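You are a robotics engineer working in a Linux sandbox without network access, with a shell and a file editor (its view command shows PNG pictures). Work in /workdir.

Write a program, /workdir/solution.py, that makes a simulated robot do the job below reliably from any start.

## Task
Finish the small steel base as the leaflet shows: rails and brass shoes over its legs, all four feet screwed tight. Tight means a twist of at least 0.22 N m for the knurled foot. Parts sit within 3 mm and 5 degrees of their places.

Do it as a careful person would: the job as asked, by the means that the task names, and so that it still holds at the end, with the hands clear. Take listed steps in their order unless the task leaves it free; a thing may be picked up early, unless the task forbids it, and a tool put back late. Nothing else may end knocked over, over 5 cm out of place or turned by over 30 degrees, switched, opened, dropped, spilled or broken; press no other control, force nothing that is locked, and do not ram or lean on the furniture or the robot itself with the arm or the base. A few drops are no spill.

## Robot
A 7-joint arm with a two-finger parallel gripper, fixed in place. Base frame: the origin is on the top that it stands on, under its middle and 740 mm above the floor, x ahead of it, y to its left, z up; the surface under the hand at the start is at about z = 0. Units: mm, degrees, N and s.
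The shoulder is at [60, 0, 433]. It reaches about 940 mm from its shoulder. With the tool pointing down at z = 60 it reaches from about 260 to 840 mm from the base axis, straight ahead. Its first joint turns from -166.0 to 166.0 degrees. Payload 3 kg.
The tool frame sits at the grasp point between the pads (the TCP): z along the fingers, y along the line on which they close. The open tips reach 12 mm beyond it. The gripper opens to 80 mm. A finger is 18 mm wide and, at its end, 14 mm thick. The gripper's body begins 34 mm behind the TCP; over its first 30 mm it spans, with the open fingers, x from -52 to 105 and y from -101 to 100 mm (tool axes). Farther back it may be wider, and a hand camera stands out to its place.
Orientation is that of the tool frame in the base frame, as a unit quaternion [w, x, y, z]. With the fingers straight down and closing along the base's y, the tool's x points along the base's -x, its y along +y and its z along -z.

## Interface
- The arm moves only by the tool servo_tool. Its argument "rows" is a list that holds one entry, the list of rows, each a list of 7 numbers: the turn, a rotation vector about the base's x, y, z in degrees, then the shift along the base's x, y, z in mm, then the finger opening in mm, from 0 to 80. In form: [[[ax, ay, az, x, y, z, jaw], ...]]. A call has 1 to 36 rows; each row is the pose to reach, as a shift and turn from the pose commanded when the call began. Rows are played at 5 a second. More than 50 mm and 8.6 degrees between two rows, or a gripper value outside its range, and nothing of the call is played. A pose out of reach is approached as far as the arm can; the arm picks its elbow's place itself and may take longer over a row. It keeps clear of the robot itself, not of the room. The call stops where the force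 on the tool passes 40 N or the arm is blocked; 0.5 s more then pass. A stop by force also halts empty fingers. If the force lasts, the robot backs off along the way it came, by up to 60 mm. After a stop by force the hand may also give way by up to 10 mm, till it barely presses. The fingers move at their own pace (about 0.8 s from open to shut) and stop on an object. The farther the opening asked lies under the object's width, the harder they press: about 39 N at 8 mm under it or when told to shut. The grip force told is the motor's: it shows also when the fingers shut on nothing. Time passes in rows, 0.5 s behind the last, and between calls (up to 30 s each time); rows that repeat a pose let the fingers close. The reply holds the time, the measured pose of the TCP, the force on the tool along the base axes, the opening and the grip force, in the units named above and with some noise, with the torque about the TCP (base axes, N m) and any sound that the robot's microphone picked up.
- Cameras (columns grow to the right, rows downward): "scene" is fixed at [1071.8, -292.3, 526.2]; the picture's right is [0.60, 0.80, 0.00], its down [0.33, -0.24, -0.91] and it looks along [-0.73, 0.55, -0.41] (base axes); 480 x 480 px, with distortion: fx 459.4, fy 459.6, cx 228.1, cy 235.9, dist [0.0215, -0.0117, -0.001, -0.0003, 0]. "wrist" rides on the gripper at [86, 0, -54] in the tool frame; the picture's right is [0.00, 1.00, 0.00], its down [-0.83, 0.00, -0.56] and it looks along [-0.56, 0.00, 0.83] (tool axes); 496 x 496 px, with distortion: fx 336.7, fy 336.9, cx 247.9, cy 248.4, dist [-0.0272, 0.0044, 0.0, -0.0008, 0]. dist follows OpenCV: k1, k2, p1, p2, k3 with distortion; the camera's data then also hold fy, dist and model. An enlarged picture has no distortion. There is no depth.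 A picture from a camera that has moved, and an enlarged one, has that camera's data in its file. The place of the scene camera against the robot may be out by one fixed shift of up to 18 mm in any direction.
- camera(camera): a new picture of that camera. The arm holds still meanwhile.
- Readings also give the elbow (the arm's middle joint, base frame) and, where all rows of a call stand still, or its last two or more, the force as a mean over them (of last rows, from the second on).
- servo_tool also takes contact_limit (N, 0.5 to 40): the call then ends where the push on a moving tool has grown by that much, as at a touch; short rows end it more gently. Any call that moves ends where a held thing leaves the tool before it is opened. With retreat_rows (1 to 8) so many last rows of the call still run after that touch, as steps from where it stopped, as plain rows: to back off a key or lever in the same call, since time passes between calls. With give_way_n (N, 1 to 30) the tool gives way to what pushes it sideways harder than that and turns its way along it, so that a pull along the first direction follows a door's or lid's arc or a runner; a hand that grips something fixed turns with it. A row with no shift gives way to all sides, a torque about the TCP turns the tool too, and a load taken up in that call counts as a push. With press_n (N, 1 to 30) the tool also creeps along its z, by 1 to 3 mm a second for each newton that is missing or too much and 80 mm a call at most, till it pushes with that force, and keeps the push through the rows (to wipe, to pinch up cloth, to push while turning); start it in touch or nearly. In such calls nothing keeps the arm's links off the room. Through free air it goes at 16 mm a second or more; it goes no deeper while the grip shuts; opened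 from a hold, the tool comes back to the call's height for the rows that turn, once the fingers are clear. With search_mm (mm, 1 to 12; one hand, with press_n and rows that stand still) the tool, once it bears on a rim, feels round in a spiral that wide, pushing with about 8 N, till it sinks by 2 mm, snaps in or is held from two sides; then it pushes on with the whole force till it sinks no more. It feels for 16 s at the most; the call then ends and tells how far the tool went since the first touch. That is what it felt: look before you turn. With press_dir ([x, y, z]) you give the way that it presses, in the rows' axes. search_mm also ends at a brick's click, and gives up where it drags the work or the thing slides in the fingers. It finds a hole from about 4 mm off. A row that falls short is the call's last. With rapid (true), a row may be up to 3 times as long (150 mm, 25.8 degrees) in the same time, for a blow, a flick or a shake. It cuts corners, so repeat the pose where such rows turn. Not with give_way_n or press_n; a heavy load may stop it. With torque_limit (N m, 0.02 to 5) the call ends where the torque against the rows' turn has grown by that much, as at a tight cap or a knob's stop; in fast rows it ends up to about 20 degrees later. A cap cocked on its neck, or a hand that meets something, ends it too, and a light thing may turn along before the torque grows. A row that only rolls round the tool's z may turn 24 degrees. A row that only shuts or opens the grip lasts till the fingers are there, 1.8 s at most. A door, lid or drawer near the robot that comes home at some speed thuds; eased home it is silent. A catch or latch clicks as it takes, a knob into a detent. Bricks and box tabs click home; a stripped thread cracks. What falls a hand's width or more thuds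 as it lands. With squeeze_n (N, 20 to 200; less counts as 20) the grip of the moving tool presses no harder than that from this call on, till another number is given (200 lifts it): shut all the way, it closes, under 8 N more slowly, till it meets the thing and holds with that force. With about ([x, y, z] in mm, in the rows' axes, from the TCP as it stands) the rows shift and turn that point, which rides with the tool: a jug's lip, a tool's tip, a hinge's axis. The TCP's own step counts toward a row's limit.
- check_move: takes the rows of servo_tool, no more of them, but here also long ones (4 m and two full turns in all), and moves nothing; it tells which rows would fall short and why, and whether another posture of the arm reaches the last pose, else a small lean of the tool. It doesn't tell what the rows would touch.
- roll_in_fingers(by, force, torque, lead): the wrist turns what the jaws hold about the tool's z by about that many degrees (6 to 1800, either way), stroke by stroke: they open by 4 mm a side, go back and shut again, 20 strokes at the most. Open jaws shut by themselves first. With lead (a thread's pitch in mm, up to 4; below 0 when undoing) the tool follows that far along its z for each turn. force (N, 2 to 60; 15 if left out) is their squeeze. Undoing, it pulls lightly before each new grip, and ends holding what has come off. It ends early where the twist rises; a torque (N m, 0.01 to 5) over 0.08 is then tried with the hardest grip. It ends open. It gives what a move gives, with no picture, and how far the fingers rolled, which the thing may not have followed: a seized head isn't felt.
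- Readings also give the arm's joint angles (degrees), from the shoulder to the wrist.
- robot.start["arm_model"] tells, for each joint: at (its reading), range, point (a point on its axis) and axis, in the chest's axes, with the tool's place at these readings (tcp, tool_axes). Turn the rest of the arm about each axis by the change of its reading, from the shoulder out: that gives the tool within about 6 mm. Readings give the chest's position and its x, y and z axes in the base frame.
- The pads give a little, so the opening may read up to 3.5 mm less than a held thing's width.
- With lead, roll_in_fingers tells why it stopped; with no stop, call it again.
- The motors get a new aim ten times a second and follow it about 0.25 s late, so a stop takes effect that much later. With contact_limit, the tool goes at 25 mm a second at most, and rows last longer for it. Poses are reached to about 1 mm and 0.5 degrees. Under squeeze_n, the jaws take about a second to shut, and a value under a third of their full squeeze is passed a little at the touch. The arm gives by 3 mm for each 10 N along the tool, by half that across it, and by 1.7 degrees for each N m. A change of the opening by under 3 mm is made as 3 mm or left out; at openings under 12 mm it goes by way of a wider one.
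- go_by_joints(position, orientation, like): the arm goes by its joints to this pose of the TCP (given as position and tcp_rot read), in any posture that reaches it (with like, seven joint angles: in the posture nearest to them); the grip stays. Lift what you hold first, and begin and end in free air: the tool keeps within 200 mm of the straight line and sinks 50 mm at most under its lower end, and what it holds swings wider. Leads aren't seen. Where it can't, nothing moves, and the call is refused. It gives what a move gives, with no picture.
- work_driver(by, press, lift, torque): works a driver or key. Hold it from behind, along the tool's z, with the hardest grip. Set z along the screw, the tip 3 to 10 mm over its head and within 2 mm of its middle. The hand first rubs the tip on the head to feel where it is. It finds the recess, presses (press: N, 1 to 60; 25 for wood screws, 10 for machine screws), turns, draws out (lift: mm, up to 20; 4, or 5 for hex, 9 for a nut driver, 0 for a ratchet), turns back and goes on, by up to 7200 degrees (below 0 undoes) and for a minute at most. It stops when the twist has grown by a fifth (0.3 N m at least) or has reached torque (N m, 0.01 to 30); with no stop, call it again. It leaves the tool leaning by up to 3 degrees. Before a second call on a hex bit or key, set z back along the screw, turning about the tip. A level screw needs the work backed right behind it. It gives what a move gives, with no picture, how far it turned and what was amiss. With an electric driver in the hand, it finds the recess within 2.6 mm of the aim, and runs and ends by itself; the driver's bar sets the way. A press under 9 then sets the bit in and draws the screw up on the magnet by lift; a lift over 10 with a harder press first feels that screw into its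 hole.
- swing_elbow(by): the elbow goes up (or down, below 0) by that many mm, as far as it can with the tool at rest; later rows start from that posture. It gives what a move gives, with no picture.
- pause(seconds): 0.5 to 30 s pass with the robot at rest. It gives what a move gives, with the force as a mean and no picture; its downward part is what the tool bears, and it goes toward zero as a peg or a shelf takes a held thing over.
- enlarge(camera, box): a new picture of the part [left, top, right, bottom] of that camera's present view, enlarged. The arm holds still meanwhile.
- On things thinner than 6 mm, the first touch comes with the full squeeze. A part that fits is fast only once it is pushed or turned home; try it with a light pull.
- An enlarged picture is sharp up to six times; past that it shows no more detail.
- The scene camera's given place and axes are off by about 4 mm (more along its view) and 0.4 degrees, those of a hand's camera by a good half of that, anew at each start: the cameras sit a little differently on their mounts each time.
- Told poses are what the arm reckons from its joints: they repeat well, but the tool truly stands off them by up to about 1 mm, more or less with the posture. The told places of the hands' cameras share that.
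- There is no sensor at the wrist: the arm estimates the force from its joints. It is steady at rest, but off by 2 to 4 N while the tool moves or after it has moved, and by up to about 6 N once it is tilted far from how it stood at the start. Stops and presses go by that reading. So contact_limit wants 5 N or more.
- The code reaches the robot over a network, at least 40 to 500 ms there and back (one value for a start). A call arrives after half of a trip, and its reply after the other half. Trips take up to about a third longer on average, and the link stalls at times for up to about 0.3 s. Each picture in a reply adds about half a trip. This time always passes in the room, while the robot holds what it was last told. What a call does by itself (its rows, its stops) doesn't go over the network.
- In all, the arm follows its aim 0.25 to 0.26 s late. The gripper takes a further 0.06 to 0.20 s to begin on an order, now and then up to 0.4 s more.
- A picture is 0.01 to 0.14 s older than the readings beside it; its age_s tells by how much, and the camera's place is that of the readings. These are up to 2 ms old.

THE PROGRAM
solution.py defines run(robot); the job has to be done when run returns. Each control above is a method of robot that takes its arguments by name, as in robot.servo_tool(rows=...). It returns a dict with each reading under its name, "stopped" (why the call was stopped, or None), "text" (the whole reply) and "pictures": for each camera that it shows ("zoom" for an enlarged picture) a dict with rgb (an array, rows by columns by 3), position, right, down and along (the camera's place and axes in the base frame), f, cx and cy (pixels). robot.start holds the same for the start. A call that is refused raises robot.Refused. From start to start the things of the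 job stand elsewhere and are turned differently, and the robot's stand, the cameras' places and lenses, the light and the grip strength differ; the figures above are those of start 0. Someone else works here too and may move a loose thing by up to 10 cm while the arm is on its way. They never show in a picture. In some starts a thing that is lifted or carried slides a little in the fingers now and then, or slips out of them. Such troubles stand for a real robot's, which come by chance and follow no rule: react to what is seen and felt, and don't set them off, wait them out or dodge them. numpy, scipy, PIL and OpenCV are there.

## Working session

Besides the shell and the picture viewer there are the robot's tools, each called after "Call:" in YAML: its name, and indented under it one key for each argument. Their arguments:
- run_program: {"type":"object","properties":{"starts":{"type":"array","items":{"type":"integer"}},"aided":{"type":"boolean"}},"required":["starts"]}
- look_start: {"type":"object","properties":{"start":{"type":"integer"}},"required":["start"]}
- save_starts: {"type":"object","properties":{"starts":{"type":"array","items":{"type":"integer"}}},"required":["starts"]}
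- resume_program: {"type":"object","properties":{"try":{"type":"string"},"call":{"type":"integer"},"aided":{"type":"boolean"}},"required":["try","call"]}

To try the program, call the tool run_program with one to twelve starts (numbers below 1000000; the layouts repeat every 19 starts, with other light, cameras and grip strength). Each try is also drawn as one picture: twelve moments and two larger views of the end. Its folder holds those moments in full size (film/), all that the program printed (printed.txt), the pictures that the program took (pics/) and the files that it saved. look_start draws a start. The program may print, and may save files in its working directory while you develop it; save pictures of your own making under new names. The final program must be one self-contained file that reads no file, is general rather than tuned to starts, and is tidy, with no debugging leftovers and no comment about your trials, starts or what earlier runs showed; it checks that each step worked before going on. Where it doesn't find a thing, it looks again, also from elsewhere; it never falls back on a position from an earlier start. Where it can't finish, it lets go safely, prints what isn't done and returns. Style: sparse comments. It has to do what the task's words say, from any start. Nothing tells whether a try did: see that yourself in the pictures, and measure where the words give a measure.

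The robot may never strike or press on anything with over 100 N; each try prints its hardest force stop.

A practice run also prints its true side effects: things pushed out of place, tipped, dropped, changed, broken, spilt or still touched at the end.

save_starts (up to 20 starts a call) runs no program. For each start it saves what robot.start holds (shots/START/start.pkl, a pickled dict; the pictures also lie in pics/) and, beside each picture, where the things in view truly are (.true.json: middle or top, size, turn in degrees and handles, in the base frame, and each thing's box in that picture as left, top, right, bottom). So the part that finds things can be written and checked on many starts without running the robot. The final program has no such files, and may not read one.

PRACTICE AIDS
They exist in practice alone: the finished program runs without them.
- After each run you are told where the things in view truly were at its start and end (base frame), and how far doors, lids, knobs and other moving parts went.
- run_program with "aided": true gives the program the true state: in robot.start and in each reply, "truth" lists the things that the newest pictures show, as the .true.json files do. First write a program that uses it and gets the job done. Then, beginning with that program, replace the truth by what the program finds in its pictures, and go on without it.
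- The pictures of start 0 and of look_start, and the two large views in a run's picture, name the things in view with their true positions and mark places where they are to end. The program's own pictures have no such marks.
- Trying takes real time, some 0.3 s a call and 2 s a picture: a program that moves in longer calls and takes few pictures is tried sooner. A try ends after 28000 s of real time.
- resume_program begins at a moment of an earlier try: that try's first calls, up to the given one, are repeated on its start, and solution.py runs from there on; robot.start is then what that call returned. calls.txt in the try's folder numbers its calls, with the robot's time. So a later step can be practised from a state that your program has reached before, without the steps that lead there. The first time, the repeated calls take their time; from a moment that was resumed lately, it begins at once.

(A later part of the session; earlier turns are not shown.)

Call:
run_program:
  starts: [11,9,0,4,13,15]
  aided: false

```text
start 11: the program ran to its end; ended at 432 s after 148 calls; force stops 0; side effects: none; picture: runs/049_start11/film.png
truly, at the start (base frame, mm): long walnut rail middle [182.0, 271.0, 7.0], turned 86.0 degrees; long walnut rail middle [40.0, 341.0, 7.0], turned -70.0 degrees; short maple rail middle [602.0, 377.0, 7.0], turned -96.0 degrees; short maple rail middle [721.0, 413.0, 7.0], turned 77.0 degrees; brass leg shoe middle [433.0, 234.0, 17.0], turned 6.0 degrees; brass leg shoe middle [367.0, 209.0, 17.0], turned -159.0 degrees; brass leg shoe middle [682.0, 100.0, 17.0], turned 160.0 degrees; brass leg shoe middle [487.0, 93.0, 17.0], turned 20.0 degrees; knurled foot middle [447.0, 167.0, 18.0], turned 72.0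 degrees; knurled foot middle [581.0, 210.0, 22.0], turned 0.0 degrees; knurled foot middle [552.0, 79.0, 18.0], turned -5.0 degrees; knurled foot middle [717.0, 210.0, 22.0], turned 0.0 degrees; leaflet middle [115.0, 624.0, 133.0], turned -1.0 degrees; small steel base middle [400.0, 375.0, 70.0], turned 0.0 degrees
truly, at the end (base frame, mm): long walnut rail middle [400.0, 295.0, 87.0], turned 0.0 degrees; long walnut rail middle [-57.0, 397.0, 7.0], turned -46.0 degrees; short maple rail middle [602.0, 377.0, 7.0], turned -96.0 degrees; short maple rail middle [721.0, 413.0, 7.0], turned 77.0 degrees; brass leg shoe middle [383.0, 84.0, 17.0], turned 0.0 degrees; brass leg shoe middle [367.0, 209.0, 17.0], turned -159.0 degrees; brass leg shoe middle [682.0, 100.0, 17.0], turned 160.0 degrees; brass leg shoe middle [487.0, 93.0, 17.0], turned 20.0 degrees; knurled foot middle [447.0, 167.0, 18.0], turned 72.0 degrees; knurled foot middle [581.0, 210.0, 22.0], turned 0.0 degrees; knurled foot middle [552.0, 79.0, 18.0], turned -5.0 degrees; knurled foot middle [717.0, 210.0, 22.0], turned 0.0 degrees; leaflet middle [116.0, 627.0, 133.0], turned 0.0 degrees
no free way for the hand was found; looking again
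the base wasn't found; looking again
the base wasn't found; looking again
the base wasn't found; looking again
the base wasn't found; looking again
the base wasn't found; looking again
the base wasn't found; looking again
the base wasn't found; looking again
the base wasn't found; looking again
the base wasn't found; looking again
the base wasn't found; looking again
the base wasn't found; looking again
the base wasn't found; looking again
the base wasn't found; looking again

start 9: the program ran to its end; ended at 712 s after 314 calls; force stops 0; side effects: none; picture: runs/049_start9/film.png
truly, at the start (base frame, mm): long walnut rail middle [195.0, 350.0, 7.0], turned 89.0 degrees; long walnut rail middle [79.0, 331.0, 7.0], turned 97.0 degrees; short maple rail middle [622.0, 445.0, 7.0], turned 90.0 degrees; short maple rail middle [731.0, 373.0, 7.0], turned 103.0 degrees; brass leg shoe middle [318.0, 111.0, 17.0], turned -18.0 degrees; brass leg shoe middle [392.0, 226.0, 17.0], turned -126.0 degrees; brass leg shoe middle [481.0, 69.0, 17.0], turned 6.0 degrees; brass leg shoe middle [315.0, 217.0, 17.0], turned 79.0 degrees; knurled foot middle [692.0, 89.0, 18.0], turned -157.0 degrees; knurled foot middle [582.0, 133.0, 18.0], turned 96.0 degrees; knurled foot middle [415.0, 163.0, 18.0], turned 90.0 degrees; knurled foot middle [717.0, 210.0, 22.0], turned 0.0 degrees
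truly, at the end (base frame, mm): long walnut rail middle [400.0, 296.0, 87.0], turned 0.0 degrees; long walnut rail middle [400.0, 456.0, 87.0], turned 0.0 degrees; short maple rail middle [524.0, 376.0, 101.0], turned 90.0 degrees; short maple rail middle [275.0, 376.0, 101.0], turned -90.0 degrees; brass leg shoe middle [318.0, 111.0, 17.0], turned -18.0 degrees; brass leg shoe middle [391.0, 76.0, 17.0], turned -135.0 degrees; brass leg shoe middle [481.0, 69.0, 17.0], turned 6.0 degrees; brass leg shoe middle [389.0, -32.0, 17.0], turned 90.0 degrees; knurled foot middle [692.0, 89.0, 18.0], turned -157.0 degrees; knurled foot middle [582.0, 133.0, 18.0], turned 96.0 degrees; knurled foot middle [415.0, 163.0, 18.0], turned 90.0 degrees; knurled foot middle [717.0, 210.0, 22.0], turned 0.0 degrees; small steel base middle [400.0, 375.0, 70.0], turned 0.0 degrees
Not done: 4 x brass shoe not fitted, 4 x foot not fitted, 4 x foot not screwed tight

start 0: the program ran to its end; ended at 749 s after 289 calls; force stops 0; side effects: none; picture: runs/049_start0/film.png
truly, at the start (base frame, mm): long walnut rail middle [90.0, 334.0, 7.0], turned 93.0 degrees; long walnut rail middle [-6.0, 325.0, 7.0], turned 90.0 degrees; short maple rail middle [503.0, 382.0, 7.0], turned 89.0 degrees; short maple rail middle [612.0, 432.0, 7.0], turned 79.0 degrees; brass leg shoe middle [419.0, 87.0, 17.0], turned -156.0 degrees; brass leg shoe middle [246.0, 240.0, 17.0], turned -121.0 degrees; brass leg shoe middle [475.0, 70.0, 17.0], turned -56.0 degrees; brass leg shoe middle [239.0, 140.0, 17.0], turned -160.0 degrees; knurled foot middle [325.0, 226.0, 18.0], turned 120.0 degrees; knurled foot middle [478.0, 147.0, 18.0], turned -86.0 degrees; knurled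 foot middle [312.0, 100.0, 18.0], turned 7.0 degrees; knurled foot middle [617.0, 210.0, 22.0], turned 0.0 degrees; small steel base middle [300.0, 375.0, 70.0], turned 0.0 degrees
truly, at the end (base frame, mm): long walnut rail middle [301.0, 295.0, 87.0], turned 0.0 degrees; long walnut rail middle [300.0, 455.0, 87.0], turned 0.0 degrees; short maple rail middle [426.0, 375.0, 101.0], turned 90.0 degrees; short maple rail middle [175.0, 376.0, 101.0], turned 90.0 degrees; brass leg shoe middle [419.0, 87.0, 17.0], turned -156.0 degrees; brass leg shoe middle [397.0, -10.0, 17.0], turned -135.0 degrees; brass leg shoe middle [475.0, 70.0, 17.0], turned -56.0 degrees; brass leg shoe middle [239.0, 140.0, 17.0], turned -160.0 degrees; knurled foot middle [576.0, 101.0, 18.0], turned 105.0 degrees; knurled foot middle [478.0, 147.0, 18.0], turned -86.0 degrees; knurled foot middle [312.0, 100.0, 18.0], turned 7.0 degrees; knurled foot middle [617.0, 210.0, 22.0], turned 0.0 degrees; small steel base middle [300.0, 375.0, 70.0], turned 0.0 degrees
Not done: 4 x brass shoe not fitted, 4 x foot not fitted, 4 x foot not screwed tight

start 4: the program ran to its end; ended at 806 s after 329 calls; force stops 0; side effects: none; picture: runs/049_start4/film.png
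truly, at the start (base frame, mm): long walnut rail middle [694.0, 106.0, 7.0], turned -92.0 degrees; long walnut rail middle [763.0, 105.0, 7.0], turned -90.0 degrees; short maple rail middle [312.0, -43.0, 7.0], turned -90.0 degrees; short maple rail middle [242.0, -107.0, 7.0], turned -93.0 degrees; brass leg shoe middle [567.0, 165.0, 17.0], turned -125.0 degrees; brass leg shoe middle [450.0, 289.0, 17.0], turned -65.0 degrees; brass leg shoe middle [576.0, 300.0, 17.0], turned 107.0 degrees; brass leg shoe middle [508.0, 173.0, 17.0], turned -153.0 degrees; knurled foot middle [299.0, 295.0, 18.0], turned 95.0 degrees; knurled foot middle [573.0, 244.0, 18.0], turned -83.0 degrees; knurled foot middle [391.0, 312.0, 18.0], turned 7.0 degrees; knurled foot middle [231.0, 264.0, 18.0], turned -137.0 degrees; small steel base middle [500.0, 25.0, 70.0], turned 180.0 degrees
truly, at the end (base frame, mm): long walnut rail middle [499.0, 105.0, 87.0], turned 0.0 degrees; long walnut rail middle [500.0, -55.0, 87.0], turned 180.0 degrees; short maple rail middle [375.0, 26.0, 101.0], turned 90.0 degrees; short maple rail middle [625.0, 26.0, 101.0], turned -90.0 degrees; brass leg shoe middle [667.0, 366.0, 17.0], turned -135.0 degrees; brass leg shoe middle [450.0, 289.0, 17.0], turned -65.0 degrees; brass leg shoe middle [576.0, 300.0, 17.0], turned 107.0 degrees; brass leg shoe middle [508.0, 373.0, 17.0], turned -135.0 degrees; knurled foot middle [299.0, 295.0, 18.0], turned 95.0 degrees; knurled foot middle [573.0, 244.0, 18.0], turned -83.0 degrees; knurled foot middle [391.0, 312.0, 18.0], turned 7.0 degrees; knurled foot middle [231.0, 264.0, 18.0], turned -137.0 degrees; small steel base middle [500.0, 25.0, 70.0], turned -180.0 degrees
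Not done: 4 x brass shoe not fitted, 4 x foot not fitted, 4 x foot not screwed tight

start 13: the program ran to its end; ended at 650 s after 271 calls; force stops 0; side effects: none; picture: runs/049_start13/film.png
truly, at the start (base frame, mm): long walnut rail middle [725.0, -145.0, 7.0], turned -74.0 degrees; long walnut rail middle [872.0, -36.0, 7.0], turned 102.0 degrees; short maple rail middle [290.0, -262.0, 7.0], turned -87.0 degrees; brass leg shoe middle [385.0, 75.0, 17.0], turned -114.0 degrees; brass leg shoe middle [621.0, 39.0, 17.0], turned -117.0 degrees; brass leg shoe middle [533.0, 39.0, 17.0], turned 100.0 degrees; brass leg shoe middle [472.0, -15.0, 17.0], turned 41.0 degrees; knurled foot middle [470.0, 60.0, 18.0], turned 32.0 degrees; knurled foot middle [350.0, 142.0, 18.0], turned -11.0 degrees; knurled foot middle [302.0, -61.0, 18.0], turned 180.0 degrees; small steel base middle [500.0, -175.0, 70.0], turned 180.0 degrees
truly, at the end (base frame, mm): long walnut rail middle [501.0, -94.0, 87.0], turned 179.0 degrees; long walnut rail middle [501.0, -254.0, 87.0], turned 180.0 degrees; short maple rail middle [626.0, -176.0, 101.0], turned -90.0 degrees; short maple rail middle [376.0, -173.0, 101.0], turned -90.0 degrees; brass leg shoe middle [385.0, 75.0, 17.0], turned -114.0 degrees; brass leg shoe middle [621.0, 39.0, 17.0], turned -117.0 degrees; brass leg shoe middle [533.0, 39.0, 17.0], turned 100.0 degrees; brass leg shoe middle [472.0, -15.0, 17.0], turned 41.0 degrees; knurled foot middle [470.0, 60.0, 18.0], turned 32.0 degrees; knurled foot middle [350.0, 142.0, 18.0], turned -11.0 degrees; knurled foot middle [483.0, 188.0, 18.0], turned -179.0 degrees; knurled foot middle [189.0, 79.0, 18.0], turned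 -4.0 degrees; small steel base middle [501.0, -174.0, 70.0], turned 180.0 degrees; leaflet middle [795.0, -419.0, 133.0], turned 179.0 degrees
Not done: 4 x brass shoe not fitted, 4 x foot not fitted, 4 x foot not screwed tight

start 15: the program ran to its end; ended at 629 s after 298 calls; force stops 0; side effects: none; picture: runs/049_start15/film.png
truly, at the start (base frame, mm): long walnut rail middle [212.0, 350.0, 7.0], turned 91.0 degrees; long walnut rail middle [32.0, 290.0, 7.0], turned -42.0 degrees; short maple rail middle [615.0, 379.0, 7.0], turned 93.0 degrees; short maple rail middle [715.0, 369.0, 7.0], turned 102.0 degrees; brass leg shoe middle [453.0, 200.0, 17.0], turned 9.0 degrees; brass leg shoe middle [322.0, 208.0, 17.0], turned 74.0 degrees; brass leg shoe middle [346.0, 96.0, 17.0], turned -173.0 degrees; brass leg shoe middle [268.0, 97.0, 17.0], turned -74.0 degrees; knurled foot middle [513.0, 210.0, 22.0], turned 0.0 degrees; knurled foot middle [392.0, 207.0, 18.0], turned -59.0 degrees; knurled foot middle [632.0, 38.0, 18.0], turned -115.0 degrees; knurled foot middle [496.0, 41.0, 18.0], turned -53.0 degrees; small steel base middle [400.0, 375.0, 70.0], turned 0.0 degrees; leaflet middle [121.0, 624.0, 133.0], turned 1.0 degrees
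truly, at the end (base frame, mm): long walnut rail middle [398.0, 296.0, 87.0], turned 0.0 degrees; long walnut rail middle [398.0, 455.0, 87.0], turned -180.0 degrees; short maple rail middle [273.0, 375.0, 101.0], turned 90.0 degrees; short maple rail middle [522.0, 374.0, 101.0], turned 90.0 degrees; brass leg shoe middle [453.0, 200.0, 17.0], turned 9.0 degrees; brass leg shoe middle [322.0, 208.0, 17.0], turned 74.0 degrees; brass leg shoe middle [346.0, 96.0, 17.0], turned -173.0 degrees; brass leg shoe middle [268.0, 97.0, 17.0], turned -74.0 degrees; knurled foot middle [513.0, 210.0, 22.0], turned 0.0 degrees; knurled foot middle [392.0, 207.0, 18.0], turned -59.0 degrees; knurled foot middle [632.0, 38.0, 18.0], turned -115.0 degrees; knurled foot middle [496.0, 41.0, 18.0], turned -53.0 degrees; small steel base middle [398.0, 375.0, 70.0], turned 0.0 degrees
the short maple rail isn't where it was; looking again
the arm was stopped: stopped in row 6: the held thing left the tool; looking again
Not done: 4 x brass shoe not fitted, 4 x foot not fitted, 4 x foot not screwed tight
```

```bash
cd /workdir; for s in 11 9 0 4 13 15; do echo "== $s"; grep "HOOK\|JAM\|SWING\|swing\|got there\|PRINT\|STOPPED\|route\|PICK.*rail\|no room" runs/049_start$s/notes.txt | cut -c1-190 | head -32; done; tail -22 runs/049_start11/spy.txt | cut -c1-330
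```

```text
== 11
72 t=142 c=28 HOOKTEST long walnut rail [182.44 272.51   6.75] 86 -> [157.78 372.07   6.75] 96 
72 t=142 c=28 PICK long walnut rail [182. 273.   7.] 0 grip [125.  47.   3.] tilt 0 jaw 80 lifts 2
86 t=190 c=32 HOOKED [(array([ 40.16, 343.55,   5.95]), 110), (array([162.3 , 368.31,   6.48]), 95)]
94 t=215 c=36 PICK long walnut rail [162. 368.   6.] 0 grip [-51.   0.   3.] tilt 30 jaw 58 lifts 2
113 t=264 c=46 HOOKTEST long walnut rail [ 40.16 343.55   5.95] 110 -> [-61.97 398.81   5.95] 135 
113 t=264 c=46 PICK long walnut rail [ 40. 344.   6.] 0 grip [124.  25.   5.] tilt 12 jaw 36 lifts 2
122 t=301 c=47 route -18 14 (8, True, 5)
122 t=301 c=47 route -18 14 (8, True, 4)
122 t=301 c=47 route -18 14 (8, True, 2)
122 t=301 c=48 route -18 14 (8, True, 2)
122 t=301 c=48 route -18 14 (8, True, 1)
122 t=301 c=48 route -18 14 (8, True, 1)
122 t=301 c=48 route -18 14 (8, True, 8)
122 t=301 c=49 route -18 14 (8, True, 7)
122 t=301 c=49 route -18 14 (8, True, 6)
122 t=301 c=49 route -18 14 (8, True, 5)
122 t=301 c=50 route -18 14 (8, True, 4)
122 t=301 c=50 route -18 14 (8, True, 2)
122 t=301 c=50 route -18 14 (8, True, 1)
122 t=301 c=50 route -18 14 (8, True, 1)
122 t=301 c=51 route -18 14 (8, True, 1)
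122 t=301 c=51 route -18 14 (8, True, 1)
122 t=301 c=51 route -18 14 (8, True, 1)
122 t=301 c=52 route -18 14 (8, True, 1)
122 t=301 c=52 route -18 14 (8, True, 8)
122 t=301 c=52 route -18 14 (8, True, 7)
122 t=301 c=53 route -18 14 (8, True, 6)
122 t=301 c=53 route -18 14 (8, True, 5)
122 t=301 c=53 route -18 14 (8, True, 4)
122 t=301 c=54 route -18 14 (8, True, 2)
122 t=301 c=54 route -18 14 (8, True, 1)
122 t=301 c=54 route -18 14 (8, True, 1)
== 9
95 t=161 c=38 HOOKTEST long walnut rail [194.56 351.01   5.47] 89 -> [166.69 354.57   5.47] 101 
95 t=161 c=38 PICK long walnut rail [195. 351.   5.] 0 grip [84. 24.  3.] tilt 0 jaw 80 lifts 2
109 t=202 c=41 HOOKED [(array([166.06, 353.92,   5.25]), 101), (array([ 78.79, 332.91,   5.09]), 97)]
117 t=224 c=46 PICK long walnut rail [166. 354.   5.] 0 grip [-45.   0.   3.] tilt 30 jaw 58 lifts 2
134 t=264 c=52 JAM to [146.71 285.46   5.09] 63.705359528579855 27.782211602038103
134 t=264 c=52 HOOKTEST long walnut rail [ 78.79 332.91   5.09] 97 -> [146.71 285.46   5.09] 64 jam
134 t=264 c=52 PICK long walnut rail [ 79. 333.   5.] 0 grip [125.  25.   3.] tilt 0 jaw 36 lifts 2
149 t=303 c=56 HOOKED [(array([145.21, 288.4 ,   6.06]), 66)]
149 t=303 c=63 PICK long walnut rail [145. 288.   6.] 0 grip [-9.  0. -0.] tilt 0 jaw 58 lifts 3
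177 t=374 c=67 PICK long walnut rail [ 87. 372.   7.] 0 grip [-57.   0.   1.] tilt 10 jaw 58 lifts 2
194 t=414 c=74 HOOKTEST short maple rail [621.7  444.59   5.69] 90 -> [613.71 418.27   5.69] 85 
194 t=414 c=74 PICK short maple rail [622. 445.   6.] 0 grip [-79. -25.   5.] tilt 12 jaw 36 lifts 2
208 t=447 c=77 HOOKED [(array([730.09, 372.59,   5.57]), 102), (array([617.44, 421.15,   5.84]), 87)]
216 t=464 c=77 PICK short maple rail [730. 373.   6.] 0 grip [6. 0. 1.] tilt 10 jaw 58 lifts 2
236 t=509 c=82 JAM to [538.28 515.08   5.84] 121.13236614825674 5.700984610135325
236 t=509 c=82 HOOKTEST short maple rail [617.44 421.15   5.84] 87 -> [538.28 515.08   5.84] 121 jam
236 t=509 c=82 PICK short maple rail [617. 421.   6.] 0 grip [98. 18.  3.] tilt 0 jaw 36 lifts 2
251 t=547 c=86 HOOKED [(array([536.48, 515.41,   5.92]), 121)]
251 t=547 c=94 PICK short maple rail [536. 515.   6.] 0 grip [48.  0.  1.] tilt 10 jaw 58 lifts 3
278 t=627 c=101 PICK short maple rail [664. 380.   8.] 1 grip [-18.   0.   1.] tilt 11 jaw 58 lifts 2
296 t=669 c=102 SWING TEST
302 t=683 c=102 got there [   8.5   25.8   13.2  151.5 -111.2   52.7   -7. ] 0
308 t=699 c=102 got there [107.9  72.  -48.2 159.6  10.9  -9.4 -72.2] 0
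314 t=712 c=102 PRINT Not done: 4 x brass shoe not fitted, 4 x foot not fitted, 4 x foot not screwed tight
== 0
92 t=200 c=34 HOOKTEST long walnut rail [ 88.95 333.24   6.11] 93 -> [ 48.65 375.1    6.11] 108 
92 t=200 c=34 PICK long walnut rail [ 89. 333.   6.] 0 grip [ 99. -24.   5.] tilt 12 jaw 58 lifts 2
106 t=247 c=38 HOOKED [(array([ 49.98, 375.99,   5.73]), 108), (array([-17.63, 323.01,   1.75]), 94)]
116 t=275 c=41 PICK long walnut rail [ 50. 376.   6.] 0 grip [-45.   0.   1.] tilt 10 jaw 58 lifts 2
133 t=320 c=48 JAM to [ 63.6  348.73   1.75] 61.831204091863995 9.348523801799002
133 t=320 c=48 HOOKTEST long walnut rail [-17.63 323.01   1.75] 94 -> [ 63.6  348.73   1.75] 62 jam
133 t=320 c=48 PICK long walnut rail [-18. 323.   2.] 1 grip [129.  25.   6.] tilt 25 jaw 36 lifts 2
146 t=364 c=52 HOOKED [(array([ 67.33, 350.68,   1.1 ]), 62)]
146 t=364 c=55 PICK long walnut rail [ 67. 351.   1.] 3 grip [51. -0.  1.] tilt 7 jaw 58 lifts 3
175 t=449 c=60 PICK long walnut rail [  4. 365.   5.] 0 grip [-57.   0.   1.] tilt 10 jaw 58 lifts 2
193 t=496 c=64 HOOKTEST short maple rail [502.34 382.44   5.77] 89 -> [502.94 412.43   5.77] 89 
193 t=496 c=64 PICK short maple rail [502. 382.   6.] 0 grip [127.  -0.   3.] tilt 0 jaw 80 lifts 2
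208 t=533 c=67 HOOKED [(array([610.43, 433.15,   5.65]), 79), (array([502.74, 407.18,   5.79]), 89)]
216 t=553 c=68 PICK short maple rail [610. 433.   6.] 0 grip [-12.  -0.   1.] tilt 10 jaw 58 lifts 2
233 t=598 c=73 JAM to [487.54 406.1    5.79] 78.18457343704833 7.269560599100259
233 t=598 c=73 HOOKTEST short maple rail [502.74 407.18   5.79] 89 -> [487.54 406.1    5.79] 78 jam
233 t=598 c=73 PICK short maple rail [503. 407.   6.] 0 grip [-77. -25.   6.] tilt 24 jaw 36 lifts 2
246 t=635 c=76 HOOKED [(array([487.69, 406.05,   5.72]), 78)]
246 t=635 c=77 PICK short maple rail [488. 406.   6.] 0 grip [101.   0.   2.] tilt 0 jaw 27 lifts 2
269 t=696 c=81 PICK short maple rail [595. 441.   6.] 0 grip [-12.   0.   1.] tilt 10 jaw 58 lifts 2
289 t=749 c=86 PRINT Not done: 4 x brass shoe not fitted, 4 x foot not fitted, 4 x foot not screwed tight
== 4
90 t=176 c=35 HOOKTEST long walnut rail [761.55 104.93   6.03] 90 -> [761.34  74.93   6.03] 90 
90 t=176 c=35 PICK long walnut rail [762. 105.   6.] 0 grip [-125.  -25.    3.] tilt 0 jaw 36 lifts 2
105 t=222 c=40 HOOKED [(array([692.38, 106.81,   6.44]), 88), (array([762.06,  79.52,   6.06]), 89)]
115 t=245 c=41 PICK long walnut rail [762.  80.   6.] 0 grip [-57.   0.   1.] tilt 10 jaw 58 lifts 2
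132 t=284 c=48 JAM to [682.19 121.78   6.13] 81.91505112335233 2.4657117854169996
132 t=284 c=48 HOOKTEST long walnut rail [694.33 107.07   6.13] 88 -> [682.19 121.78   6.13] 82 jam
132 t=284 c=48 PICK long walnut rail [694. 107.   6.] 0 grip [-136.  -46.    5.] tilt 12 jaw 80 lifts 2
145 t=318 c=51 HOOKED [(array([682.07, 121.54,   6.12]), 82)]
145 t=318 c=54 PICK long walnut rail [682. 122.   6.] 0 grip [45.  0. -0.] tilt 0 jaw 58 lifts 2
174 t=392 c=59 PICK long walnut rail [730. 121.   6.] 0 grip [63.  0.  1.] tilt 10 jaw 58 lifts 2
191 t=432 c=71 HOOKTEST short maple rail [309.41 -42.74   5.95] 90 -> [335.81 -73.05   5.95] 106 
191 t=432 c=71 PICK short maple rail [309. -43.   6.] 0 grip [-102.  -12.    3.] tilt 0 jaw 36 lifts 2
205 t=472 c=74 HOOKED [(array([ 239.73, -106.45,    6.21]), 87), (array([335.  , -69.6 ,   6.09]), 105)]
205 t=472 c=81 PICK short maple rail [ 240. -106.    6.] 0 grip [-54.   0.   1.] tilt 10 jaw 58 lifts 2
232 t=549 c=86 PICK short maple rail [659. 179.   7.] 0 grip [-36.   0.  -0.] tilt 0 jaw 58 lifts 2
257 t=600 c=94 JAM to [327.15 -40.64   6.09] 105.15385281794616 5.591198227514103
257 t=600 c=94 HOOKTEST short maple rail [335.   -69.6    6.09] 105 -> [327.15 -40.64   6.09] 105 jam
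257 t=600 c=94 PICK short maple rail [335. -70.   6.] 0 grip [99. 30.  5.] tilt 12 jaw 58 lifts 2
270 t=635 c=96 HOOKED [(array([328.6 , -41.1 ,   6.06]), 105)]
270 t=635 c=113 PICK short maple rail [329. -41.   6.] 0 grip [-83.  47.   6.] tilt 24 jaw 80 lifts 2
279 t=674 c=114 route 13 14 (8, True, 1)
284 t=681 c=128 PICK short maple rail [333. -66.   6.] 0 grip [-48.   0.   3.] tilt 40 jaw 58 lifts 3
284 t=681 c=128 route 8 10 (1, True, 8)
311 t=764 c=135 PICK short maple rail [191. 330.   8.] 1 grip [0. 0. 1.] tilt 10 jaw 58 lifts 2
329 t=806 c=136 PRINT Not done: 4 x brass shoe not fitted, 4 x foot not fitted, 4 x foot not screwed tight
== 13
66 t=131 c=35 route 13 14 (26, False, 0)
76 t=157 c=45 HOOKTEST long walnut rail [ 726.23 -145.75    6.8 ] 106 -> [ 742.59 -110.47    6.8 ] 95 
76 t=157 c=45 PICK long walnut rail [ 726. -146.    7.] 0 grip [172.  -0.   3.] tilt 0 jaw 80 lifts 2
89 t=196 c=48 HOOKED [(array([873.53, -37.04,   6.56]), 102), (array([ 740.82, -115.93,    6.62]), 96)]
99 t=219 c=50 PICK long walnut rail [ 741. -116.    7.] 0 grip [-57.   0.   1.] tilt 10 jaw 58 lifts 2
116 t=262 c=56 HOOKTEST long walnut rail [873.53 -37.04   6.56] 102 -> [779.48  31.05   6.56] 127 
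116 t=262 c=56 PICK long walnut rail [874. -37.   7.] 0 grip [126.  47.   5.] tilt 12 jaw 80 lifts 2
130 t=300 c=61 HOOKED [(array([785.82,  29.29,   6.69]), 126)]
140 t=323 c=61 PICK long walnut rail [786.  29.   7.] 0 grip [57.  0.  1.] tilt 10 jaw 58 lifts 2
157 t=365 c=67 HOOKTEST short maple rail [ 290.7  -261.16    5.75] 93 -> [ 317.9  -330.9     5.75] 104 
157 t=365 c=67 PICK short maple rail [ 291. -261.    6.] 0 grip [-80. -25.   3.] tilt 0 jaw 36 lifts 2
172 t=402 c=71 HOOKED [(array([ 210.52, -272.87,    6.66]), 84), (array([ 313.61, -327.66,    5.63]), 103)]
180 t=422 c=71 PICK short maple rail [ 211. -273.    7.] 0 grip [12.  0.  1.] tilt 10 jaw 58 lifts 2
198 t=466 c=78 JAM to [ 408.34 -331.64    5.63] 150.5316795319147 13.867353494128725
198 t=466 c=78 HOOKTEST short maple rail [ 313.61 -327.66    5.63] 103 -> [ 408.34 -331.64    5.63] 151 jam
198 t=466 c=78 PICK short maple rail [ 314. -328.    6.] 0 grip [-80.  25.   3.] tilt 0 jaw 36 lifts 2
215 t=510 c=82 HOOKED [(array([ 404.39, -332.55,    6.18]), 149)]
215 t=510 c=92 PICK short maple rail [ 404. -333.    6.] 0 grip [-80.  25.   3.] tilt 0 jaw 36 lifts 2
239 t=579 c=97 PICK short maple rail [ 365. -346.    7.] 0 grip [-30.   0.  -0.] tilt 0 jaw 58 lifts 2
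271 t=650 c=98 PRINT Not done: 4 x brass shoe not fitted, 4 x foot not fitted, 4 x foot not screwed tight
== 15
61 t=76 c=25 HOOKTEST long walnut rail [210.92 350.38   7.51] 91 -> [197.13 365.69   7.51] 97 
61 t=76 c=25 PICK long walnut rail [211. 350.   8.] 0 grip [92. 33.  3.] tilt 0 jaw 80 lifts 2
75 t=116 c=29 HOOKED [(array([197.37, 365.08,   7.05]), 97), (array([ 30.08, 290.42,   7.21]), 138)]
83 t=137 c=32 PICK long walnut rail [197. 365.   7.] 0 grip [-51.   0.   3.] tilt 30 jaw 58 lifts 2
100 t=175 c=50 HOOKTEST long walnut rail [ 30.08 290.42   7.21] 138 -> [-82.05 390.06   7.21] 138 
100 t=175 c=50 PICK long walnut rail [ 30. 290.   7.] 0 grip [150.  -3.   6.] tilt 24 jaw 36 lifts 2
102 t=197 c=50 swing off [ 78.  -2.  23. 140.  23.  60.  38.] [101.  -2.   0. 140.  22.  59.  38.]
114 t=229 c=54 HOOKED [(array([-81.18, 389.65,   7.89]), 139)]
124 t=251 c=55 PICK long walnut rail [-81. 390.   8.] 0 grip [-75.  -0.   1.] tilt 10 jaw 58 lifts 2
133 t=270 c=57 route 14 14 (38, True, 6)
144 t=297 c=60 HOOKTEST short maple rail [614.94 379.31   6.12] 93 -> [605.4  405.1    6.12] 98 
144 t=297 c=60 PICK short maple rail [615. 379.   6.] 0 grip [127.   0.   3.] tilt 0 jaw 80 lifts 2
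158 t=330 c=63 HOOKED [(array([713.21, 368.73,   6.49]), 102), (array([608.79, 399.27,   6.56]), 98)]
166 t=346 c=63 PICK short maple rail [609. 399.   7.] 0 grip [-18.   0.   1.] tilt 10 jaw 58 lifts 2
189 t=401 c=80 HOOKTEST short maple rail [713.21 368.73   6.49] 102 -> [676.13 321.75   6.49] 140 
189 t=401 c=80 PICK short maple rail [713. 369.   6.] 0 grip [62. 31.  3.] tilt 0 jaw 58 lifts 2
201 t=448 c=83 HOOKED [(array([676.1 , 322.51,   6.43]), 140)]
209 t=464 c=84 PICK short maple rail [676. 323.   6.] 0 grip [12.  0.  1.] tilt 10 jaw 58 lifts 2
214 t=471 c=84 PRINT the short maple rail isn't where it was; looking again
232 t=505 c=88 PICK short maple rail [674. 323.   6.] 0 grip [-12.   0.   1.] tilt 10 jaw 58 lifts 2
238 t=518 c=88 STOPPED stopped in row 6: the held thing left the tool; the commanded pose is now the measured one
238 t=518 c=88 PRINT the arm was stopped: stopped in row 6: the held thing left the tool; looking again
257 t=549 c=92 PICK short maple rail [678. 328.   6.] 0 grip [-12.   0.   1.] tilt 10 jaw 58 lifts 2
272 t=581 c=92 SWING TEST
276 t=589 c=92 swing refused [  27.    3.    1.  135.    0.   42. -152.] [-41. -41.  66. 169. -40.  13. -72.]
277 t=591 c=92 swing refused [  -5.  -19.   32.  152.  -21.   27. -111.] [-41. -41.  66. 169. -40.  13. -72.]
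278 t=592 c=92 swing refused [-22. -29.  47. 161. -33.  21. -90.] [-41. -41.  66. 169. -40.  13. -72.]
279 t=593 c=92 swing refused [-32. -35.  58. 165. -35.  17. -82.] [-41. -41.  66. 169. -40.  13. -72.]
282 t=600 c=92 got there [   8.2   25.9   13.7  151.6 -111.4   53.2   -6.8] 4
288 t=617 c=93 got there [108.1  72.3 -50.  159.6   4.2  -9.5 -66.8] 4
294 t=628 c=93 PRINT Not done: 4 x brass shoe not fitted, 4 x foot not fitted, 4 x foot not screwed tight
127 servo_tool {} rows=2 | t: 340.2 ; position: [-161.5, 461.9, 239.3] ; tcp_rot: [-0.04, 0.919, -0.381, -0.096] ; wrist_force: [1.0, -1.4, -2.1] ; mean force: [0.98, -1.45, -2.07] ; moment: [0.34, 0.35, 0.05] ; opening: 35.6 ; finger_force: 0.1 ; joint angles: [105.6, 10.4, 9.9, 142.5, 7.8, 16.2, -27.1]
128 servo_tool {} rows=2 | t: 341.4 ; position: [-161.6, 462.0, 249.8] ; tcp_rot: [-0.04, 0.919, -0.381, -0.096] ; wrist_force: [-2.7, -1.1, -0.7] ; moment: [0.01, -0.06, -0.02] ; opening: 35.6 ; finger_force: 0.1 ; joint angles: [105.4, 8.8, 10.1, 142.6, 7.9, 17.7, -27.0]
129 servo_tool {} rows=2 | t: 349.2 ; position: [-161.6, 462.0, 249.7] ; tcp_rot: [-0.04, 0.919, -0.381, -0.096] ; wrist_force: [-2.6, -1.1, -0.6] ; mean force: [-2.66, -1.1, -0.66] ; moment: [0.02, -0.05, -0.01] ; opening: 35.6 ; finger_force: 0.0 ; joint angles: [105.4, 8.8, 10.1, 142.5, 7.9, 17.7, -27.0]
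130 servo_tool {} rows=1 | t: 350.2 ; position: [-161.6, 462.0, 249.7] ; tcp_rot: [-0.04, 0.919, -0.381, -0.096] ; wrist_force: [-2.7, -1.2, -0.6] ; mean force: [-2.68, -1.12, -0.64] ; moment: [0.02, -0.06, -0.01] ; opening: 35.6 ; finger_force: 0.0 ; joint angles: [105.4, 8.8, 10.1, 142.6, 7.9, 17.7, -27.0]
131 servo_tool {} rows=2 | t: 358.1 ; position: [-161.6, 462.0, 249.7] ; tcp_rot: [-0.04, 0.919, -0.381, -0.096] ; wrist_force: [-2.7, -1.0, -0.6] ; mean force: [-2.64, -1.09, -0.67] ; moment: [0.03, -0.05, -0.03] ; opening: 35.6 ; finger_force: 0.0 ; joint angles: [105.4, 8.8, 10.1, 142.6, 7.9, 17.7, -27.0]
132 servo_tool {} rows=1 | t: 359.3 ; position: [-161.6, 462.0, 249.7] ; tcp_rot: [-0.04, 0.919, -0.381, -0.096] ; wrist_force: [-2.7, -1.1, -0.8] ; mean force: [-2.62, -1.1, -0.69] ; moment: [0.02, -0.04, -0.02] ; opening: 35.6 ; finger_force: 0.1 ; joint angles: [105.4, 8.8, 10.1, 142.5, 7.9, 17.7, -27.0]
133 servo_tool {} rows=2 | t: 367.2 ; position: [-161.6, 462.0, 249.7] ; tcp_rot: [-0.04, 0.919, -0.381, -0.096] ; wrist_force: [-2.5, -1.2, -0.7] ; mean force: [-2.61, -1.15, -0.72] ; moment: [0.04, -0.04, -0.02] ; opening: 35.6 ; finger_force: 0.0 ; joint angles: [105.4, 8.8, 10.1, 142.5, 7.9, 17.7, -27.0]
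134 servo_tool {} rows=1 | t: 368.3 ; position: [-161.6, 462.0, 249.7] ; tcp_rot: [-0.04, 0.919, -0.381, -0.096] ; wrist_force: [-2.6, -1.1, -0.8] ; mean force: [-2.59, -1.15, -0.75] ; moment: [0.04, -0.04, -0.01] ; opening: 35.6 ; finger_force: 0.1 ; joint angles: [105.4, 8.8, 10.1, 142.6, 7.9, 17.7, -27.0]
135 servo_tool {} rows=2 | t: 376.2 ; position: [-161.6, 462.0, 249.7] ; tcp_rot: [-0.04, 0.919, -0.381, -0.096] ; wrist_force: [-2.5, -1.2, -0.9] ; mean force: [-2.56, -1.18, -0.78] ; moment: [0.05, -0.05, -0.01] ; opening: 35.6 ; finger_force: 0.1 ; joint angles: [105.4, 8.8, 10.1, 142.6, 7.9, 17.7, -27.0]
136 servo_tool {} rows=1 | t: 377.2 ; position: [-161.6, 462.0, 249.7] ; tcp_rot: [-0.04, 0.919, -0.381, -0.096] ; wrist_force: [-2.6, -1.1, -0.7] ; mean force: [-2.56, -1.19, -0.76] ; moment: [0.03, -0.05, -0.01] ; opening: 35.6 ; finger_force: 0.1 ; joint angles: [105.4, 8.8, 10.1, 142.5, 7.9, 17.7, -27.0]
137 servo_tool {} rows=2 | t: 385.1 ; position: [-161.6, 462.0, 249.7] ; tcp_rot: [-0.04, 0.919, -0.381, -0.096] ; wrist_force: [-2.6, -1.1, -0.8] ; mean force: [-2.52, -1.16, -0.8] ; moment: [0.04, -0.05, -0.02] ; opening: 35.6 ; finger_force: 0.0 ; joint angles: [105.4, 8.8, 10.1, 142.5, 7.9, 17.7, -27.0]
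138 servo_tool {} rows=1 | t: 386.2 ; position: [-161.6, 462.0, 249.7] ; tcp_rot: [-0.04, 0.919, -0.381, -0.096] ; wrist_force: [-2.5, -1.2, -0.7] ; mean force: [-2.52, -1.18, -0.79] ; moment: [0.04, -0.05, -0.03] ; opening: 35.6 ; finger_force: 0.1 ; joint angles: [105.4, 8.8, 10.1, 142.6, 7.9, 17.7, -27.0]
139 servo_tool {} rows=2 | t: 394.4 ; position: [-161.6, 462.0, 249.7] ; tcp_rot: [-0.04, 0.919, -0.381, -0.096] ; wrist_force: [-2.4, -1.0, -0.6] ; mean force: [-2.53, -1.14, -0.75] ; moment: [0.01, -0.04, -0.02] ; opening: 35.6 ; finger_force: 0.1 ; joint angles: [105.4, 8.8, 10.1, 142.6, 7.9, 17.7, -27.0]
140 servo_tool {} rows=1 | t: 395.6 ; position: [-161.6, 462.0, 249.7] ; tcp_rot: [-0.04, 0.919, -0.381, -0.096] ; wrist_force: [-2.6, -1.2, -0.9] ; mean force: [-2.51, -1.12, -0.76] ; moment: [0.05, -0.04, -0.02] ; opening: 35.6 ; finger_force: 0.0 ; joint angles: [105.4, 8.8, 10.1, 142.6, 7.9, 17.7, -27.0]
141 servo_tool {} rows=2 | t: 403.7 ; position: [-161.6, 462.0, 249.7] ; tcp_rot: [-0.04, 0.919, -0.381, -0.096] ; wrist_force: [-2.5, -1.1, -0.7] ; mean force: [-2.52, -1.11, -0.78] ; moment: [0.03, -0.04, -0.03] ; opening: 35.6 ; finger_force: 0.0 ; joint angles: [105.4, 8.8, 10.1, 142.6, 7.9, 17.7, -27.0]
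142 servo_tool {} rows=1 | t: 404.8 ; position: [-161.6, 462.0, 249.7] ; tcp_rot: [-0.04, 0.919, -0.381, -0.096] ; wrist_force: [-2.6, -1.1, -0.8] ; mean force: [-2.53, -1.1, -0.81] ; moment: [0.03, -0.05, -0.02] ; opening: 35.6 ; finger_force: 0.1 ; joint angles: [105.4, 8.8, 10.1, 142.5, 7.9, 17.7, -27.0]
143 servo_tool {} rows=2 | t: 412.7 ; position: [-161.6, 462.0, 249.7] ; tcp_rot: [-0.04, 0.919, -0.381, -0.096] ; wrist_force: [-2.5, -1.2, -0.7] ; mean force: [-2.54, -1.06, -0.8] ; moment: [0.05, -0.05, -0.01] ; opening: 35.6 ; finger_force: 0.1 ; joint angles: [105.4, 8.8, 10.1, 142.5, 7.9, 17.7, -27.0]
144 servo_tool {} rows=1 | t: 413.8 ; position: [-161.6, 462.0, 249.7] ; tcp_rot: [-0.04, 0.919, -0.381, -0.096] ; wrist_force: [-2.7, -1.1, -0.7] ; mean force: [-2.54, -1.06, -0.8] ; moment: [0.04, -0.07, -0.03] ; opening: 35.6 ; finger_force: 0.1 ; joint angles: [105.4, 8.8, 10.1, 142.6, 7.9, 17.7, -27.0]
145 servo_tool {} rows=2 | t: 421.6 ; position: [-161.6, 462.0, 249.7] ; tcp_rot: [-0.04, 0.919, -0.381, -0.096] ; wrist_force: [-2.4, -1.0, -0.8] ; mean force: [-2.58, -1.06, -0.85] ; moment: [0.05, -0.03, -0.02] ; opening: 35.6 ; finger_force: 0.1 ; joint angles: [105.4, 8.8, 10.1, 142.6, 7.9, 17.7, -27.0]
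146 servo_tool {} rows=1 | t: 422.8 ; position: [-161.6, 462.0, 249.7] ; tcp_rot: [-0.04, 0.919, -0.381, -0.096] ; wrist_force: [-2.6, -1.1, -0.9] ; mean force: [-2.59, -1.07, -0.86] ; moment: [0.04, -0.04, -0.03] ; opening: 35.6 ; finger_force: 0.0 ; joint angles: [105.4, 8.8, 10.1, 142.5, 7.9, 17.7, -27.0]
147 servo_tool {} rows=2 | t: 430.6 ; position: [-161.6, 462.0, 249.7] ; tcp_rot: [-0.04, 0.919, -0.381, -0.096] ; wrist_force: [-2.5, -1.0, -1.0] ; mean force: [-2.56, -1.02, -0.86] ; moment: [0.04, -0.05, -0.03] ; opening: 35.6 ; finger_force: 0.0 ; joint angles: [105.4, 8.8, 10.1, 142.5, 7.9, 17.7, -27.0]
148 servo_tool {} rows=1 | t: 431.7 ; position: [-161.6, 462.0, 249.7] ; tcp_rot: [-0.04, 0.919, -0.381, -0.096] ; wrist_force: [-2.7, -1.1, -0.9] ; mean force: [-2.56, -1.03, -0.88] ; moment: [0.05, -0.06, -0.03] ; opening: 35.6 ; finger_force: 0.1 ; joint angles: [105.4, 8.8, 10.1, 142.6, 7.9, 17.7, -27.0]
```

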